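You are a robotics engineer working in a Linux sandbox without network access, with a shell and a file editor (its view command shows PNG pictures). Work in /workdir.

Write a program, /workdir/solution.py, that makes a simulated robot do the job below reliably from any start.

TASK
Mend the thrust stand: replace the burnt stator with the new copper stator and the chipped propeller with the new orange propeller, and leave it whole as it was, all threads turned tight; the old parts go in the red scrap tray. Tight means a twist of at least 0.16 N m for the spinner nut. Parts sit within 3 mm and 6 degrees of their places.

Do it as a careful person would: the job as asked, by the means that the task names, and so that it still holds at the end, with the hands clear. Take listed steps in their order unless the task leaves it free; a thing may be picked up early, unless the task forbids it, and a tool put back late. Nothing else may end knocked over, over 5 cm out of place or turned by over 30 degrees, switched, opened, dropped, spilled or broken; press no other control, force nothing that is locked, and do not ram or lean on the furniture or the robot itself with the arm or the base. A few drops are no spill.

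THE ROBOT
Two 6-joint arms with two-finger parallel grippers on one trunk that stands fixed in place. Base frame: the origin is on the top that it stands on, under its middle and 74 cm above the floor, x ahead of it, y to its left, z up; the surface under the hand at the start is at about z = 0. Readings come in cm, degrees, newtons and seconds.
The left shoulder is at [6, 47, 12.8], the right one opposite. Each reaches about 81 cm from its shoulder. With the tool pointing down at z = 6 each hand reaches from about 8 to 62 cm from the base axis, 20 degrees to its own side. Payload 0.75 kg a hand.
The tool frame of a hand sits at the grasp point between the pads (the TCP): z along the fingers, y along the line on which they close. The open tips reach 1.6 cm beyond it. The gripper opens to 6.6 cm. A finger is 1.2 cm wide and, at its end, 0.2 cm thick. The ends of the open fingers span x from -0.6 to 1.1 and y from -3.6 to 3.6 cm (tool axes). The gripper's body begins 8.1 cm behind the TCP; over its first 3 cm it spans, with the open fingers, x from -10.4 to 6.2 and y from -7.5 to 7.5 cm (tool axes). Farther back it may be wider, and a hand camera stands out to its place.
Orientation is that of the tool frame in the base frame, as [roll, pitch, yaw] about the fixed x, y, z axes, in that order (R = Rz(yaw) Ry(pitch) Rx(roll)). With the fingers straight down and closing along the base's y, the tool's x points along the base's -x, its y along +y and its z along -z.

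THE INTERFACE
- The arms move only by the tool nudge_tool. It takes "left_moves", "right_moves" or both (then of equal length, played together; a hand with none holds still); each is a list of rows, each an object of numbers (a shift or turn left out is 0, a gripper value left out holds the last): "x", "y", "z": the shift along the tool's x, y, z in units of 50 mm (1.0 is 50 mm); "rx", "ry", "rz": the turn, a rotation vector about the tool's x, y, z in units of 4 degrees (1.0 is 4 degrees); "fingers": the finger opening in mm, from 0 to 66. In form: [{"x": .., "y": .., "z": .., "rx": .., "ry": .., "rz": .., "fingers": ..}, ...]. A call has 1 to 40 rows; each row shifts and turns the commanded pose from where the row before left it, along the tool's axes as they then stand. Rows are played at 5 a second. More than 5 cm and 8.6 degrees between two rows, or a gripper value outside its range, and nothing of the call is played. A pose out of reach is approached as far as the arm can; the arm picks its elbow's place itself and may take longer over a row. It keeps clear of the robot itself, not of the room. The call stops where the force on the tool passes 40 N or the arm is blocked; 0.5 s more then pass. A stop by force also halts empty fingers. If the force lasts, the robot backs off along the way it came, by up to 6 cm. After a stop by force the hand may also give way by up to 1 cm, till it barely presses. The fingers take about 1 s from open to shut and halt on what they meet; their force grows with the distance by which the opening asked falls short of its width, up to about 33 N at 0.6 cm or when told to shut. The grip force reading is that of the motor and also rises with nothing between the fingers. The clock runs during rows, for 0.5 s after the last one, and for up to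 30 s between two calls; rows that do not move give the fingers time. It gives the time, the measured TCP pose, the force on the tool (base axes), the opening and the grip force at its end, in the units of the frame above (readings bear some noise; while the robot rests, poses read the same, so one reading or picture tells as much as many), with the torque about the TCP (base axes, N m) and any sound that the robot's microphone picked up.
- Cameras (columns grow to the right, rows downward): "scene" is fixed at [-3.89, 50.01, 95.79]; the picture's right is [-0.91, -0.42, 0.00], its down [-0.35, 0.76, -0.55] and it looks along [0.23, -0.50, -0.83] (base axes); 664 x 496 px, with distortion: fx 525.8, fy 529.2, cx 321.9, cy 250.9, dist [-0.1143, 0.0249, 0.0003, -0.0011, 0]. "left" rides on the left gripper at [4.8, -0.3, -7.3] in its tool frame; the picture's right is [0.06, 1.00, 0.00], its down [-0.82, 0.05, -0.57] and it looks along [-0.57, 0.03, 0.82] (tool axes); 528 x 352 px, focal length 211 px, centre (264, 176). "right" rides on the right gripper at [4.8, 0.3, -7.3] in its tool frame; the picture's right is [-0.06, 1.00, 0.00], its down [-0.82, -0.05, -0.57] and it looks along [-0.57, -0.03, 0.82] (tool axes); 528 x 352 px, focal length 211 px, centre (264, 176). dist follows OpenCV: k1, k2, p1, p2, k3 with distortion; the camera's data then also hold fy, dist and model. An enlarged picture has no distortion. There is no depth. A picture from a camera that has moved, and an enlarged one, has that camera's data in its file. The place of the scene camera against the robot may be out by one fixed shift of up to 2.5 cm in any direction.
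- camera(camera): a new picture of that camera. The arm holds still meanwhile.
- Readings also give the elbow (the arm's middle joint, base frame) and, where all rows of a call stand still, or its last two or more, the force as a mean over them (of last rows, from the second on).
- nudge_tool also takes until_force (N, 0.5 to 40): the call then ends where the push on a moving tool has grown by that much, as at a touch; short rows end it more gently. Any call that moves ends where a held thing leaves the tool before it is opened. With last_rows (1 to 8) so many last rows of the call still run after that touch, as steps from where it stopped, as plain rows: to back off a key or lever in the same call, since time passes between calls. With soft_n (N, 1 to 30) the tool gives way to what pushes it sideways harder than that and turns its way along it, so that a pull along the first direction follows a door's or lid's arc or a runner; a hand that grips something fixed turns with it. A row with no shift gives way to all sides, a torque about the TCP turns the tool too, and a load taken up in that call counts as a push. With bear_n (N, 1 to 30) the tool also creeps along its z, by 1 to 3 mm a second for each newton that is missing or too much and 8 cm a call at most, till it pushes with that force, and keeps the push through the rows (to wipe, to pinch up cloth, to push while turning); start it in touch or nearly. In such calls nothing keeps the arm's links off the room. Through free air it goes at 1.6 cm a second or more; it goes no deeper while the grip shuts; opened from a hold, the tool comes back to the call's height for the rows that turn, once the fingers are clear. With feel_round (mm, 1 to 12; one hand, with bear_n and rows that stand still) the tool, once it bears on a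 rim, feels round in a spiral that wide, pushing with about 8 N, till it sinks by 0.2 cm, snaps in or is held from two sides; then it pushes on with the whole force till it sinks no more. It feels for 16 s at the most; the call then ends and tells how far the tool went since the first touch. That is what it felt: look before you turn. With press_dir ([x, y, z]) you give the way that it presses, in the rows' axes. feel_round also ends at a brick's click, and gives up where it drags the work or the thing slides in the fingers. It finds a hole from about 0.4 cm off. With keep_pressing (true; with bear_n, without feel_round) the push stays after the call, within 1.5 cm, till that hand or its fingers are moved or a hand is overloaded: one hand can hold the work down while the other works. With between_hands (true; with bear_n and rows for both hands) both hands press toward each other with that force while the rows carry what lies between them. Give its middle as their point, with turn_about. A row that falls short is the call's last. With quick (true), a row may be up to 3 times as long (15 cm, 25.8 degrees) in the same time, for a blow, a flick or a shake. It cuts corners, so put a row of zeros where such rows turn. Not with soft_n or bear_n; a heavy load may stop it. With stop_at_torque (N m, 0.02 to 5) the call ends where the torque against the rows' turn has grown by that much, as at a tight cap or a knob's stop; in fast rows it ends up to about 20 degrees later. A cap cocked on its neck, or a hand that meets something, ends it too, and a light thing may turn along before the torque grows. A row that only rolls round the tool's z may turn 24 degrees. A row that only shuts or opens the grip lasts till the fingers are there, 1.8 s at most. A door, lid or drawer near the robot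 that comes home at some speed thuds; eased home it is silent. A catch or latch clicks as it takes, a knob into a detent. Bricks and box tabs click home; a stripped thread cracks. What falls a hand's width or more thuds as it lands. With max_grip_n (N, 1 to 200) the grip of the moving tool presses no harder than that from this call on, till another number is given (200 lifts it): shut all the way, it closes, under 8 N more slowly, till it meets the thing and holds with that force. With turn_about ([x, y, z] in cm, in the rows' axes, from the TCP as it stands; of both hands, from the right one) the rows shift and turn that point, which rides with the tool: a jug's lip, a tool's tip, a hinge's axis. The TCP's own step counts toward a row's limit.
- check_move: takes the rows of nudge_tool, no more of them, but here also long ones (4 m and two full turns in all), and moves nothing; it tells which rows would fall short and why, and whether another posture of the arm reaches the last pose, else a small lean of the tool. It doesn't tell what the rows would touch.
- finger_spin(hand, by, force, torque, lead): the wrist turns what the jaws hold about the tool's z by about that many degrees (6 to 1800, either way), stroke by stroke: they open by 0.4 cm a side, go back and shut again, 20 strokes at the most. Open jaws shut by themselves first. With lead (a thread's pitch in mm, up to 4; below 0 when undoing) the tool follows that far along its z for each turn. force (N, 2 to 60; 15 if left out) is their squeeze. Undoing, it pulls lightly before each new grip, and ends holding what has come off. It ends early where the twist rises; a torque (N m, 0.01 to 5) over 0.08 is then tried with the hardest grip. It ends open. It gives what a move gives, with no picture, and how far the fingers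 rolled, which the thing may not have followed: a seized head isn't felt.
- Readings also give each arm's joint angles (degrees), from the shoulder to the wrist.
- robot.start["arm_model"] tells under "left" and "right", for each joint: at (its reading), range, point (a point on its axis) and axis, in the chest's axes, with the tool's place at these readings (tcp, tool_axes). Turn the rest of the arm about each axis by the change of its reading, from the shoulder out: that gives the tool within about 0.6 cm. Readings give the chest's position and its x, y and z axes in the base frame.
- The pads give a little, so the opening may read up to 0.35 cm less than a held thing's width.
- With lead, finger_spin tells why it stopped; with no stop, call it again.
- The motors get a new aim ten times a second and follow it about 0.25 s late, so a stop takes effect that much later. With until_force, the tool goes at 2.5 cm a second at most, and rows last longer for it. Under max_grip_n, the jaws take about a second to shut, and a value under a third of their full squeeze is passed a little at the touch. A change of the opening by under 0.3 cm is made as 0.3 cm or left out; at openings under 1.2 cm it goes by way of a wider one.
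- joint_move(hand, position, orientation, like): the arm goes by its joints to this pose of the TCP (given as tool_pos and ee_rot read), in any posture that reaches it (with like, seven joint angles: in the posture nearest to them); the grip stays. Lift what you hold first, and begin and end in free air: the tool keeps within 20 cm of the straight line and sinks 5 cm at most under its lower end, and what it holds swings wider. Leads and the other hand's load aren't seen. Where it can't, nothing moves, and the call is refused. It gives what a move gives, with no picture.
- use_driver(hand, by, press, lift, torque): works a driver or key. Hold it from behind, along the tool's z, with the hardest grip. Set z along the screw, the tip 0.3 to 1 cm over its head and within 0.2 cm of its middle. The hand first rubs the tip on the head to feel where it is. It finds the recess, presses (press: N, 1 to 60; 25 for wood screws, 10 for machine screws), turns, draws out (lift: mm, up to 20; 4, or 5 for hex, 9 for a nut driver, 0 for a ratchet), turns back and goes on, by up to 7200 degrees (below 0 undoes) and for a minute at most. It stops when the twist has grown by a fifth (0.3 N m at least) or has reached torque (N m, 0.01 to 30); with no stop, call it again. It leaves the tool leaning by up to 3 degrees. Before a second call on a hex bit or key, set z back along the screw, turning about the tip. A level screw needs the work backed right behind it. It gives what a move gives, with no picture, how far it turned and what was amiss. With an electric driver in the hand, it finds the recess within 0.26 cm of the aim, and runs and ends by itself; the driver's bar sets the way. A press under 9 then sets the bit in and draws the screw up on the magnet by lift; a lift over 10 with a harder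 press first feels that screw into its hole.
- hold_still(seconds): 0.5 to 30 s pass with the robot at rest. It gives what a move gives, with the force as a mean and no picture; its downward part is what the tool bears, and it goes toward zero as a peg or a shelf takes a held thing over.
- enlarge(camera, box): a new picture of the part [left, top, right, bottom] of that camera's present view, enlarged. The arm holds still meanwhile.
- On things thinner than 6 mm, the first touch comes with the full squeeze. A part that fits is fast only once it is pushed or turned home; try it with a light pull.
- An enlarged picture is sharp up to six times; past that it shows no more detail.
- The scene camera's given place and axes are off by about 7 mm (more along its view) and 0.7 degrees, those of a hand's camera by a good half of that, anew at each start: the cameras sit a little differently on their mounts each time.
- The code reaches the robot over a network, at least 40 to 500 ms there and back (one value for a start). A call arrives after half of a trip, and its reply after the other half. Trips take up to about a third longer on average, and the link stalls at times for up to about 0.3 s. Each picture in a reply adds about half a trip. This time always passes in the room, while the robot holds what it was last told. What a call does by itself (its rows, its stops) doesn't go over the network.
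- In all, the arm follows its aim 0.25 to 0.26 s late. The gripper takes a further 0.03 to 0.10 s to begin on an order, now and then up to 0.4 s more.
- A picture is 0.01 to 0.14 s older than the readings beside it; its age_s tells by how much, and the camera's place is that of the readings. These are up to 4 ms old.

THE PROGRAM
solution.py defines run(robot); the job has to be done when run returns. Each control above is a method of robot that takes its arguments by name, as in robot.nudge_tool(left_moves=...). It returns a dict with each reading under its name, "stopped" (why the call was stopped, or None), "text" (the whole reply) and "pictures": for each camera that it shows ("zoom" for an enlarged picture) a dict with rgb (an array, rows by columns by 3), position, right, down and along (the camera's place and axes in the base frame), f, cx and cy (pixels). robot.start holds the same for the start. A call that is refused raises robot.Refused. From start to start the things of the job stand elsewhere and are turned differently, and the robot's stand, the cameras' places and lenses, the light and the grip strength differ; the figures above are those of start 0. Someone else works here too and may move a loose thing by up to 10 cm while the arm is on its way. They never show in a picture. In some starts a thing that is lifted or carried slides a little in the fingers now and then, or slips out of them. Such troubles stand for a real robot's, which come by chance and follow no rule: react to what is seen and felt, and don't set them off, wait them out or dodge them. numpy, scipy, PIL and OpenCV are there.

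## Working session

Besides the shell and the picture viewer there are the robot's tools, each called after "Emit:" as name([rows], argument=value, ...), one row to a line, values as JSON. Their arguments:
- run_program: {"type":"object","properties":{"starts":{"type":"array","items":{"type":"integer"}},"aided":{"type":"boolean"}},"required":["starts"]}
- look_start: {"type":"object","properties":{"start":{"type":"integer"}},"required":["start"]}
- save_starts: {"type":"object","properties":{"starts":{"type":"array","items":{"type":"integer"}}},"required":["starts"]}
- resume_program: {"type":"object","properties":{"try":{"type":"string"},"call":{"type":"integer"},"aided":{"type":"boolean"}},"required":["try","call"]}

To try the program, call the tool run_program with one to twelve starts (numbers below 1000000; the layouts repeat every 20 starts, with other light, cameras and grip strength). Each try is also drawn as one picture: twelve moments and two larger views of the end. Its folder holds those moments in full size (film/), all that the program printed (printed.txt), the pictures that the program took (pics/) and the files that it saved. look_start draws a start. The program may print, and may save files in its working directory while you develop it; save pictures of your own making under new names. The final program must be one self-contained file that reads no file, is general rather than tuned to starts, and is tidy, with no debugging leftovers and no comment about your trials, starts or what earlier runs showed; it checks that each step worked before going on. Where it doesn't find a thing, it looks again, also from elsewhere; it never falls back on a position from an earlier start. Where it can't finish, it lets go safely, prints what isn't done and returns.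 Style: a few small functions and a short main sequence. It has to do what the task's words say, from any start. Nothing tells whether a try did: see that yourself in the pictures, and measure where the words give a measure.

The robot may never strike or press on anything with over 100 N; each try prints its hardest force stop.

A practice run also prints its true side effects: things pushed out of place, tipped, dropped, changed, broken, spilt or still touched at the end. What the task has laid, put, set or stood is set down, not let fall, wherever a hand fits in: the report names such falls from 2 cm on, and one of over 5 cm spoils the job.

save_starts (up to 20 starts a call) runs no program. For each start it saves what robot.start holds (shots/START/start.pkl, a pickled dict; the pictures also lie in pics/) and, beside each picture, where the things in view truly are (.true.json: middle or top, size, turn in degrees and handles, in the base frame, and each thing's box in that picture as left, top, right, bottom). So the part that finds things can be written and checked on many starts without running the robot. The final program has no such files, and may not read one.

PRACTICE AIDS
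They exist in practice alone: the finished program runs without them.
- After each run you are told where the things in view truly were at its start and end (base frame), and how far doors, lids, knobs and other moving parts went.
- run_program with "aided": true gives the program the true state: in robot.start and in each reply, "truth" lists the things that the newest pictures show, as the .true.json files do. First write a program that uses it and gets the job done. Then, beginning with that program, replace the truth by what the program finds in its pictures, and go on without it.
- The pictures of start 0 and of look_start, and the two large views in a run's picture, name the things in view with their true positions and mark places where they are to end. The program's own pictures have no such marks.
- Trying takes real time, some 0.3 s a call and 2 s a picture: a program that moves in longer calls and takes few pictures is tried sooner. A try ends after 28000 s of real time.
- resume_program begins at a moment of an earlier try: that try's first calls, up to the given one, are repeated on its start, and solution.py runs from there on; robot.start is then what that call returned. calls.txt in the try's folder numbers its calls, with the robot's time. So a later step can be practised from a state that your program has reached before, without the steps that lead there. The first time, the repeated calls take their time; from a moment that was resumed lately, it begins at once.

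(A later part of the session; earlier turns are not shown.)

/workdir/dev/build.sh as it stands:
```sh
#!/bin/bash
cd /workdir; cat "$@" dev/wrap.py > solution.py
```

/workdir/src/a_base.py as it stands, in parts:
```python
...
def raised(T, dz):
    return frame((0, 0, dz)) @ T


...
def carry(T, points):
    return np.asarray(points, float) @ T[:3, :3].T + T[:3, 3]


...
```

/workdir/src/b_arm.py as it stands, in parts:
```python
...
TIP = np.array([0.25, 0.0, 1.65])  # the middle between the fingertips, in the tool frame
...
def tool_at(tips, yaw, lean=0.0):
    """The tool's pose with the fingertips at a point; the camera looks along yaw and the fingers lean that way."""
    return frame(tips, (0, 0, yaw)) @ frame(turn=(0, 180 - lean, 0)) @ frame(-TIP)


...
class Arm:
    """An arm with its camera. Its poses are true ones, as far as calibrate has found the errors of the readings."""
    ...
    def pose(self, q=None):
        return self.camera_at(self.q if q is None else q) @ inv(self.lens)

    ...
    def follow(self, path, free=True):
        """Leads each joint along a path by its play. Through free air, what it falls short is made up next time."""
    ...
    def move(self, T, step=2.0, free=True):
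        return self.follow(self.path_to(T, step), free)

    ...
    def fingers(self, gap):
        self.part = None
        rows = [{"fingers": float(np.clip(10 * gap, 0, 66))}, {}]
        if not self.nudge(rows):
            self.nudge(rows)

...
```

Emit:
run_program(starts=[0,7], aided=true)

```text
start 0: the program ran to its end; ended at 122 s after 74 calls; force stops 0; side effects: none; picture: runs/014_start0/film.png
truly, at the start (base frame, cm): new copper stator middle [15.0, -18.6, 1.2], turned 33.0 degrees; motor bell middle [30.0, -8.0, 8.5], turned -90.0 degrees; knurled drive hub middle [30.0, -8.0, 10.7], turned -90.0 degrees; new orange propeller middle [32.9, -29.7, 0.6], turned -126.0 degrees; red prop washer middle [30.0, -8.0, 12.8], turned -90.0 degrees; spinner nut middle [30.0, -8.0, 14.9], turned -90.0 degrees; burnt stator middle [30.0, -8.0, 7.8], turned -90.0 degrees; chipped propeller middle [30.0, -8.0, 11.9], turned -90.0 degrees; red scrap tray top [38.4, 26.3, 0.4], turned -89.0 degrees; red scrap tray middle [38.4, 26.3, 1.5], turned -89.0 degrees; thrust stand leaflet middle [60.5, -1.8, 13.3], turned -87.0 degrees
truly, at the end (base frame, cm): new copper stator middle [15.0, -18.6, 1.2], turned 33.0 degrees; motor bell middle [30.0, -8.0, 8.5], turned -90.0 degrees; knurled drive hub middle [30.0, -8.0, 10.7], turned -90.0 degrees; new orange propeller middle [32.9, -29.7, 0.6], turned -126.0 degrees; red prop washer middle [30.0, -8.0, 12.8], turned -90.0 degrees; spinner nut middle [30.0, -8.0, 14.9], turned -90.0 degrees; burnt stator middle [30.0, -8.0, 7.8], turned -90.0 degrees; chipped propeller middle [30.0, -8.0, 11.9], turned -90.0 degrees; red scrap tray top [38.4, 26.3, 0.4], turned -89.0 degrees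; red scrap tray middle [38.4, 26.3, 1.5], turned -89.0 degrees; thrust stand leaflet middle [60.5, -1.8, 13.3], turned -87.0 degrees
 0.35 -0.00] lag [ 0.13 -1.22  0.17 -0.15 -0.18  0.10] tip [ 0.00  0.06  0.36] -4.5
0.6 0.4 dq [ 0.08  0.30 -0.08  0.03 -0.02 -0.01] lag [ 0.05  1.00 -0.32 -0.13  0.19  0.11] tip [-0.03  0.10 -0.16] -5.0
0.6 -0.4 dq [-0.03 -0.37 -0.15  0.02  0.01  0.07] lag [ 0.16 -0.93 -0.25 -0.12  0.16  0.03] tip [ 0.00 -0.02  0.33] -3.5
0.1 1.2 dq [ 0.13  1.06 -0.30  0.00 -0.05  0.04] lag [-0.00  1.04 -0.10 -0.10  0.22  0.06] tip [ 0.02  0.31 -0.56] -1.4
0.1 0.4 dq [-0.00  0.50 -0.44 -0.07  0.15 -0.00] lag [ 0.13  0.80  0.04 -0.03  0.02  0.10] tip [ 0.09  0.15 -0.11] -1.7
0.1 -1.2 dq [-0.02 -1.22 -0.47  0.08  0.26  0.07] lag [ 0.15 -0.88  0.07 -0.18 -0.09  0.03] tip [-0.07 -0.13  1.09] -1.7
0.1 -0.4 dq [-0.06 -0.48 -0.07  0.01 -0.06 -0.06] lag [ 0.19 -0.82 -0.33 -0.11  0.23  0.16] tip [ 0.02 -0.05  0.37] -4.0
0.1 0.4 dq [-0.04  0.35 -0.27  0.13  0.10 -0.04] lag [ 0.17  0.95 -0.13 -0.23  0.07  0.14] tip [ 0.02  0.12 -0.10] -3.2
0.1 -0.4 dq [-0.06 -0.13 -0.55  0.06  0.37 -0.06] lag [ 0.19 -1.17  0.15 -0.16 -0.20  0.16] tip [ 0.02  0.01  0.38] -2.7
0.25 1.2 dq [ 0.10  1.00 -0.23  0.03  0.13  0.11] lag [ 0.03  1.10 -0.17 -0.13  0.04 -0.01] tip [-0.00  0.23 -0.57] -2.1
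0.25 0.4 dq [-0.02  0.37 -0.20  0.03  0.03 -0.02] lag [ 0.15  0.93 -0.20 -0.13  0.14  0.12] tip [ 0.05  0.11 -0.15] -4.4
0.25 -1.2 dq [-0.05 -0.87 -0.62  0.14  0.35 -0.05] lag [ 0.18 -1.23  0.22 -0.24 -0.18  0.15] tip [-0.05 -0.08  0.93] -3.5
0.25 -0.4 dq [-0.07 -0.49 -0.24  0.12  0.11 -0.07] lag [ 0.20 -0.81 -0.16 -0.22  0.06  0.17] tip [-0.02 -0.06  0.47] -1.8
0.25 0.4 dq [ 0.11  0.36 -0.39  0.01  0.13  0.12] lag [ 0.02  0.94 -0.01 -0.11  0.04 -0.02] tip [-0.02  0.17 -0.04] -4.3
0.25 -0.4 dq [-0.07  0.02 -0.82  0.06  0.49 -0.07] lag [ 0.20 -1.32  0.42 -0.16 -0.32  0.17] tip [ 0.05  0.06  0.42] -5.1
0.6 1.2 dq [ 0.15  1.19 -0.23 -0.06  0.05  0.16] lag [-0.02  0.91 -0.17 -0.04  0.12 -0.06] tip [ 0.03  0.30 -0.71] -5.6
0.6 0.4 dq [-0.01  0.29 -0.04  0.03 -0.05 -0.01] lag [ 0.14  1.01 -0.36 -0.13  0.22  0.11] tip [ 0.03  0.08 -0.18] -5.5
0.6 -1.2 dq [-0.05 -0.90 -0.65  0.05  0.53 -0.05] lag [ 0.18 -1.20  0.25 -0.15 -0.36  0.15] tip [-0.05 -0.17  0.97] -4.6
0.6 -0.4 dq [-0.05 -0.18 -0.60  0.07  0.57 -0.04] lag [ 0.18 -1.12  0.20 -0.17 -0.40  0.14] tip [-0.02 -0.07  0.44] -4.9
0.6 0.4 dq [-0.04  0.62 -0.58  0.25  0.23 -0.02] lag [ 0.17  0.68  0.18 -0.35 -0.06  0.12] tip [ 0.02  0.23 -0.12] -4.8
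0.6 -0.4 dq [-0.07  0.09 -0.90  0.07  0.59  0.05] lag [ 0.20 -1.39  0.50 -0.17 -0.42  0.05] tip [ 0.04  0.05  0.41] -5.0

start 7: the program ran to its end; ended at 128 s after 74 calls; force stops 0; side effects: none; picture: runs/014_start7/film.png
truly, at the start (base frame, cm): new copper stator middle [14.3, -24.5, 1.2], turned 68.0 degrees; motor bell middle [35.0, -8.0, 8.5], turned -90.0 degrees; knurled drive hub middle [35.0, -8.0, 10.7], turned -90.0 degrees; new orange propeller middle [44.9, -20.8, 0.6], turned 80.0 degrees; red prop washer middle [35.0, -8.0, 12.8], turned -90.0 degrees; spinner nut middle [35.0, -8.0, 14.9], turned -90.0 degrees; burnt stator middle [35.0, -8.0, 7.8], turned -90.0 degrees; chipped propeller middle [35.0, -8.0, 11.9], turned -90.0 degrees; red scrap tray top [35.3, 26.2, 0.4], turned -89.0 degrees; red scrap tray middle [35.3, 26.2, 1.5], turned -89.0 degrees
truly, at the end (base frame, cm): new copper stator middle [14.3, -24.5, 1.2], turned 68.0 degrees; motor bell middle [35.0, -8.0, 8.5], turned -90.0 degrees; knurled drive hub middle [35.0, -8.0, 10.7], turned -90.0 degrees; new orange propeller middle [44.9, -20.8, 0.6], turned 80.0 degrees; red prop washer middle [35.0, -8.0, 12.8], turned -90.0 degrees; spinner nut middle [35.0, -8.0, 14.9], turned -90.0 degrees; chipped propeller middle [35.0, -8.0, 11.9], turned -90.0 degrees; red scrap tray top [35.3, 26.2, 0.4], turned -89.0 degrees; red scrap tray middle [35.3, 26.2, 1.5], turned -89.0 degrees
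.04  0.41  0.03] lag [ 0.08 -1.28  0.19  0.14 -0.24  0.07] tip [ 0.00  0.06  0.32] -4.4
0.6 0.4 dq [ 0.27  0.54 -0.27 -0.15 -0.01  0.26] lag [-0.14  0.76 -0.13  0.25  0.18 -0.16] tip [-0.07  0.21 -0.23] -3.8
0.6 -0.4 dq [ 0.29  0.03 -0.50 -0.26  0.23  0.28] lag [-0.16 -1.33  0.10  0.36 -0.06 -0.18] tip [-0.07  0.13  0.24] -3.8
0.1 1.2 dq [ 0.48  1.55 -0.53 -0.12  0.17  0.56] lag [-0.35  0.55  0.13  0.22 -0.00 -0.46] tip [-0.18  0.41 -0.80] -2.7
0.1 0.4 dq [ 0.27  0.65 -0.68 -0.04  0.26  0.26] lag [-0.14  0.65  0.28  0.14 -0.09 -0.16] tip [-0.10  0.28 -0.11] 0.8
0.1 -1.2 dq [ 0.43 -0.67 -0.69 -0.34  0.35  0.60] lag [-0.30 -1.43  0.29  0.44 -0.18 -0.50] tip [-0.15  0.10  0.83] 0.8
0.1 -0.4 dq [ 0.39 -0.09 -0.59 -0.40  0.34  0.96] lag [-0.26 -1.21  0.19  0.50 -0.17 -0.86] tip [-0.10  0.12  0.38] -1.7
0.1 0.4 dq [ 0.26  0.69 -0.47 -0.19  0.21  0.74] lag [-0.13  0.61  0.07  0.29 -0.04 -0.64] tip [-0.06  0.22 -0.24] -1.6
0.1 -0.4 dq [ 0.39  0.21 -0.72 -0.35  0.37  0.85] lag [-0.26 -1.51  0.32  0.45 -0.20 -0.75] tip [-0.10  0.19  0.23] -2.3
0.25 1.2 dq [ 0.35  1.27 -0.54 -0.22  0.22  0.53] lag [-0.22  0.83  0.14  0.32 -0.05 -0.43] tip [-0.09  0.32 -0.63] 0.1
0.25 0.4 dq [ 0.27  0.74 -0.51 -0.20  0.10  0.66] lag [-0.14  0.56  0.11  0.30  0.07 -0.56] tip [-0.06  0.27 -0.27] -3.5
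0.25 -1.2 dq [ 0.36 -0.82 -0.66 -0.30  0.25  0.43] lag [-0.23 -1.28  0.26  0.40 -0.08 -0.33] tip [-0.13  0.08  0.93] 1.8
0.25 -0.4 dq [ 0.24  0.03 -0.47 -0.11  0.12  0.72] lag [-0.11 -1.33  0.07  0.21  0.05 -0.62] tip [-0.10  0.16  0.22] -4.4
0.25 0.4 dq [ 0.28  0.61 -0.32 -0.29  0.09  0.67] lag [-0.15  0.69 -0.08  0.39  0.08 -0.57] tip [-0.06  0.19 -0.27] -4.0
0.25 -0.4 dq [ 0.28  0.05 -0.40 -0.31  0.10  0.56] lag [-0.15 -1.35 -0.00  0.41  0.07 -0.46] tip [-0.06  0.14  0.18] -2.9
0.6 1.2 dq [ 0.28  1.50 -0.34 -0.28  0.08  0.57] lag [-0.15  0.60 -0.06  0.38  0.09 -0.47] tip [-0.03  0.31 -0.91] -3.3
0.6 0.4 dq [ 0.22  0.62 -0.28 -0.16  0.07  0.21] lag [-0.09  0.68 -0.12  0.26  0.10 -0.11] tip [-0.07  0.18 -0.31] -3.1
0.6 -1.2 dq [ 0.38 -0.48 -0.59 -0.50  0.37  0.53] lag [-0.25 -1.62  0.19  0.60 -0.20 -0.43] tip [-0.09  0.05  0.68] -2.9
0.6 -0.4 dq [ 0.15 -0.10 -0.26 -0.05 -0.03  0.15] lag [-0.02 -1.20 -0.14  0.15  0.20 -0.05] tip [-0.07  0.11  0.21] -3.6
0.6 0.4 dq [ 0.24  0.59 -0.37 -0.37  0.23  0.60] lag [-0.11  0.71 -0.03  0.47 -0.06 -0.50] tip [-0.01  0.14 -0.23] -0.3
0.6 -0.4 dq [ 0.19  0.01 -0.49 -0.14  0.18  0.56] lag [-0.06 -1.31  0.09  0.24 -0.01 -0.46] tip [-0.07  0.13  0.25] -2.9
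```

```bash
cd /workdir && cat > dev/exp4.py <<'E'


def run(robot):
    arm = Arm(robot, "right")
    res = {}
    def rec(tag, want, p0, q0): res.setdefault(tag, []).append(np.r_[carry(arm.pose(), TIP) - p0 - want, arm.q - q0])
    for place in ((28, -22, 16), (20, -12, 20), (35, -8, 24)):
        T = tool_at(place, 60)
        for relax in (0, 1):
            for kind in ('dip', 'wrist', 'fingers'):
                arm.move(raised(T, 2)); arm.move(T, 0.3)
                for k, d in enumerate((0.6, -1.2, 0.4, 1.2)):
                    q0 = arm.q.copy(); p0 = carry(arm.pose(), TIP); dq = np.zeros(6)
                    if relax: arm.way = np.zeros(6)
                    if kind == 'dip': dq[1] = d
                    if kind == 'wrist': dq[3:5] = d * 0.4, 0.3 * (-1) ** (k // 2)
                    want = carry(arm.pose(q0 + dq), TIP) - p0
                    if kind == 'fingers':
                        if relax: arm.follow([q0])
                        arm.fingers(4.2 if k % 2 else 0)
                    else: arm.follow([q0 + dq * (i + 1) / 4 for i in range(4)], free=True)
                    rec((kind, relax), want, p0, q0 + dq)
    for k, v in res.items(): print(k, 'rms', np.sqrt((np.array(v) ** 2).mean(0)), 'max', abs(np.array(v))[:, :3].max(0))
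E
dev/build.sh src/a_base.py src/b_arm.py dev/exp4.py
```

```text
(no output)
```

Emit:
run_program(starts=[0,7], aided=true)

```text
start 0: the program ran to its end; ended at 204 s after 120 calls; force stops 0; side effects: none; picture: runs/015_start0/film.png
truly, at the start (base frame, cm): new copper stator middle [15.0, -18.6, 1.2], turned 33.0 degrees; motor bell middle [30.0, -8.0, 8.5], turned -90.0 degrees; knurled drive hub middle [30.0, -8.0, 10.7], turned -90.0 degrees; new orange propeller middle [32.9, -29.7, 0.6], turned -126.0 degrees; red prop washer middle [30.0, -8.0, 12.8], turned -90.0 degrees; spinner nut middle [30.0, -8.0, 14.9], turned -90.0 degrees; burnt stator middle [30.0, -8.0, 7.8], turned -90.0 degrees; chipped propeller middle [30.0, -8.0, 11.9], turned -90.0 degrees; red scrap tray top [38.4, 26.3, 0.4], turned -89.0 degrees; red scrap tray middle [38.4, 26.3, 1.5], turned -89.0 degrees; thrust stand leaflet middle [60.5, -1.8, 13.3], turned -87.0 degrees
truly, at the end (base frame, cm): new copper stator middle [15.0, -18.6, 1.2], turned 33.0 degrees; motor bell middle [30.0, -8.0, 8.5], turned -90.0 degrees; knurled drive hub middle [30.0, -8.0, 10.7], turned -90.0 degrees; new orange propeller middle [32.9, -29.7, 0.6], turned -126.0 degrees; red prop washer middle [30.0, -8.0, 12.8], turned -90.0 degrees; spinner nut middle [30.0, -8.0, 14.9], turned -90.0 degrees; burnt stator middle [30.0, -8.0, 7.8], turned -90.0 degrees; chipped propeller middle [30.0, -8.0, 11.9], turned -90.0 degrees; red scrap tray top [38.4, 26.3, 0.4], turned -89.0 degrees; thrust stand leaflet middle [60.5, -1.8, 13.3], turned -87.0 degrees; red scrap tray middle [38.4, 26.3, 1.5], turned -89.0 degrees
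('dip', 0) rms [ 0.06  0.07  0.25  0.11  0.35  0.33  0.16  0.36  0.13] max [ 0.13  0.20  0.55]
('wrist', 0) rms [ 0.09  0.09  0.08  0.04  0.25  0.50  0.21  0.32  0.08] max [ 0.21  0.16  0.19]
('fingers', 0) rms [ 0.07  0.04  0.11  0.06  0.12  0.16  0.22  0.21  0.09] max [ 0.19  0.09  0.25]
('dip', 1) rms [ 0.04  0.07  0.24  0.05  0.45  0.32  0.09  0.28  0.06] max [ 0.10  0.14  0.56]
('wrist', 1) rms [ 0.07  0.05  0.08  0.07  0.09  0.27  0.15  0.33  0.08] max [ 0.13  0.09  0.22]
('fingers', 1) rms [ 0.04  0.04  0.13  0.03  0.10  0.34  0.07  0.32  0.03] max [ 0.09  0.08  0.32]

start 7: the program ran to its end; ended at 211 s after 120 calls; force stops 0; side effects: none; picture: runs/015_start7/film.png
truly, at the start (base frame, cm): new copper stator middle [14.3, -24.5, 1.2], turned 68.0 degrees; motor bell middle [35.0, -8.0, 8.5], turned -90.0 degrees; knurled drive hub middle [35.0, -8.0, 10.7], turned -90.0 degrees; new orange propeller middle [44.9, -20.8, 0.6], turned 80.0 degrees; red prop washer middle [35.0, -8.0, 12.8], turned -90.0 degrees; spinner nut middle [35.0, -8.0, 14.9], turned -90.0 degrees; burnt stator middle [35.0, -8.0, 7.8], turned -90.0 degrees; chipped propeller middle [35.0, -8.0, 11.9], turned -90.0 degrees; red scrap tray top [35.3, 26.2, 0.4], turned -89.0 degrees; red scrap tray middle [35.3, 26.2, 1.5], turned -89.0 degrees
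truly, at the end (base frame, cm): new copper stator middle [14.3, -24.5, 1.2], turned 68.0 degrees; motor bell middle [35.0, -8.0, 8.5], turned -90.0 degrees; knurled drive hub middle [35.0, -8.0, 10.7], turned -90.0 degrees; new orange propeller middle [44.9, -20.8, 0.6], turned 80.0 degrees; red prop washer middle [35.0, -8.0, 12.8], turned -90.0 degrees; spinner nut middle [35.0, -8.0, 14.9], turned -90.0 degrees; burnt stator middle [35.0, -8.0, 7.8], turned -90.0 degrees; chipped propeller middle [35.0, -8.0, 11.9], turned -90.0 degrees; red scrap tray top [35.3, 26.2, 0.4], turned -89.0 degrees; red scrap tray middle [35.3, 26.2, 1.5], turned -89.0 degrees; thrust stand leaflet middle [67.6, -7.6, 13.3], turned -98.0 degrees
('dip', 0) rms [ 0.04  0.02  0.21  0.04  0.33  0.33  0.09  0.26  0.12] max [ 0.09  0.03  0.35]
('wrist', 0) rms [ 0.06  0.09  0.09  0.05  0.11  0.15  0.18  0.20  0.08] max [ 0.10  0.15  0.19]
('fingers', 0) rms [ 0.02  0.02  0.06  0.02  0.10  0.14  0.03  0.12  0.09] max [ 0.04  0.04  0.21]
('dip', 1) rms [ 0.03  0.03  0.20  0.06  0.22  0.09  0.12  0.10  0.09] max [ 0.07  0.07  0.40]
('wrist', 1) rms [ 0.07  0.09  0.08  0.10  0.08  0.23  0.22  0.29  0.11] max [ 0.13  0.12  0.19]
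('fingers', 1) rms [ 0.05  0.03  0.10  0.05  0.09  0.35  0.08  0.24  0.05] max [ 0.15  0.05  0.34]
```

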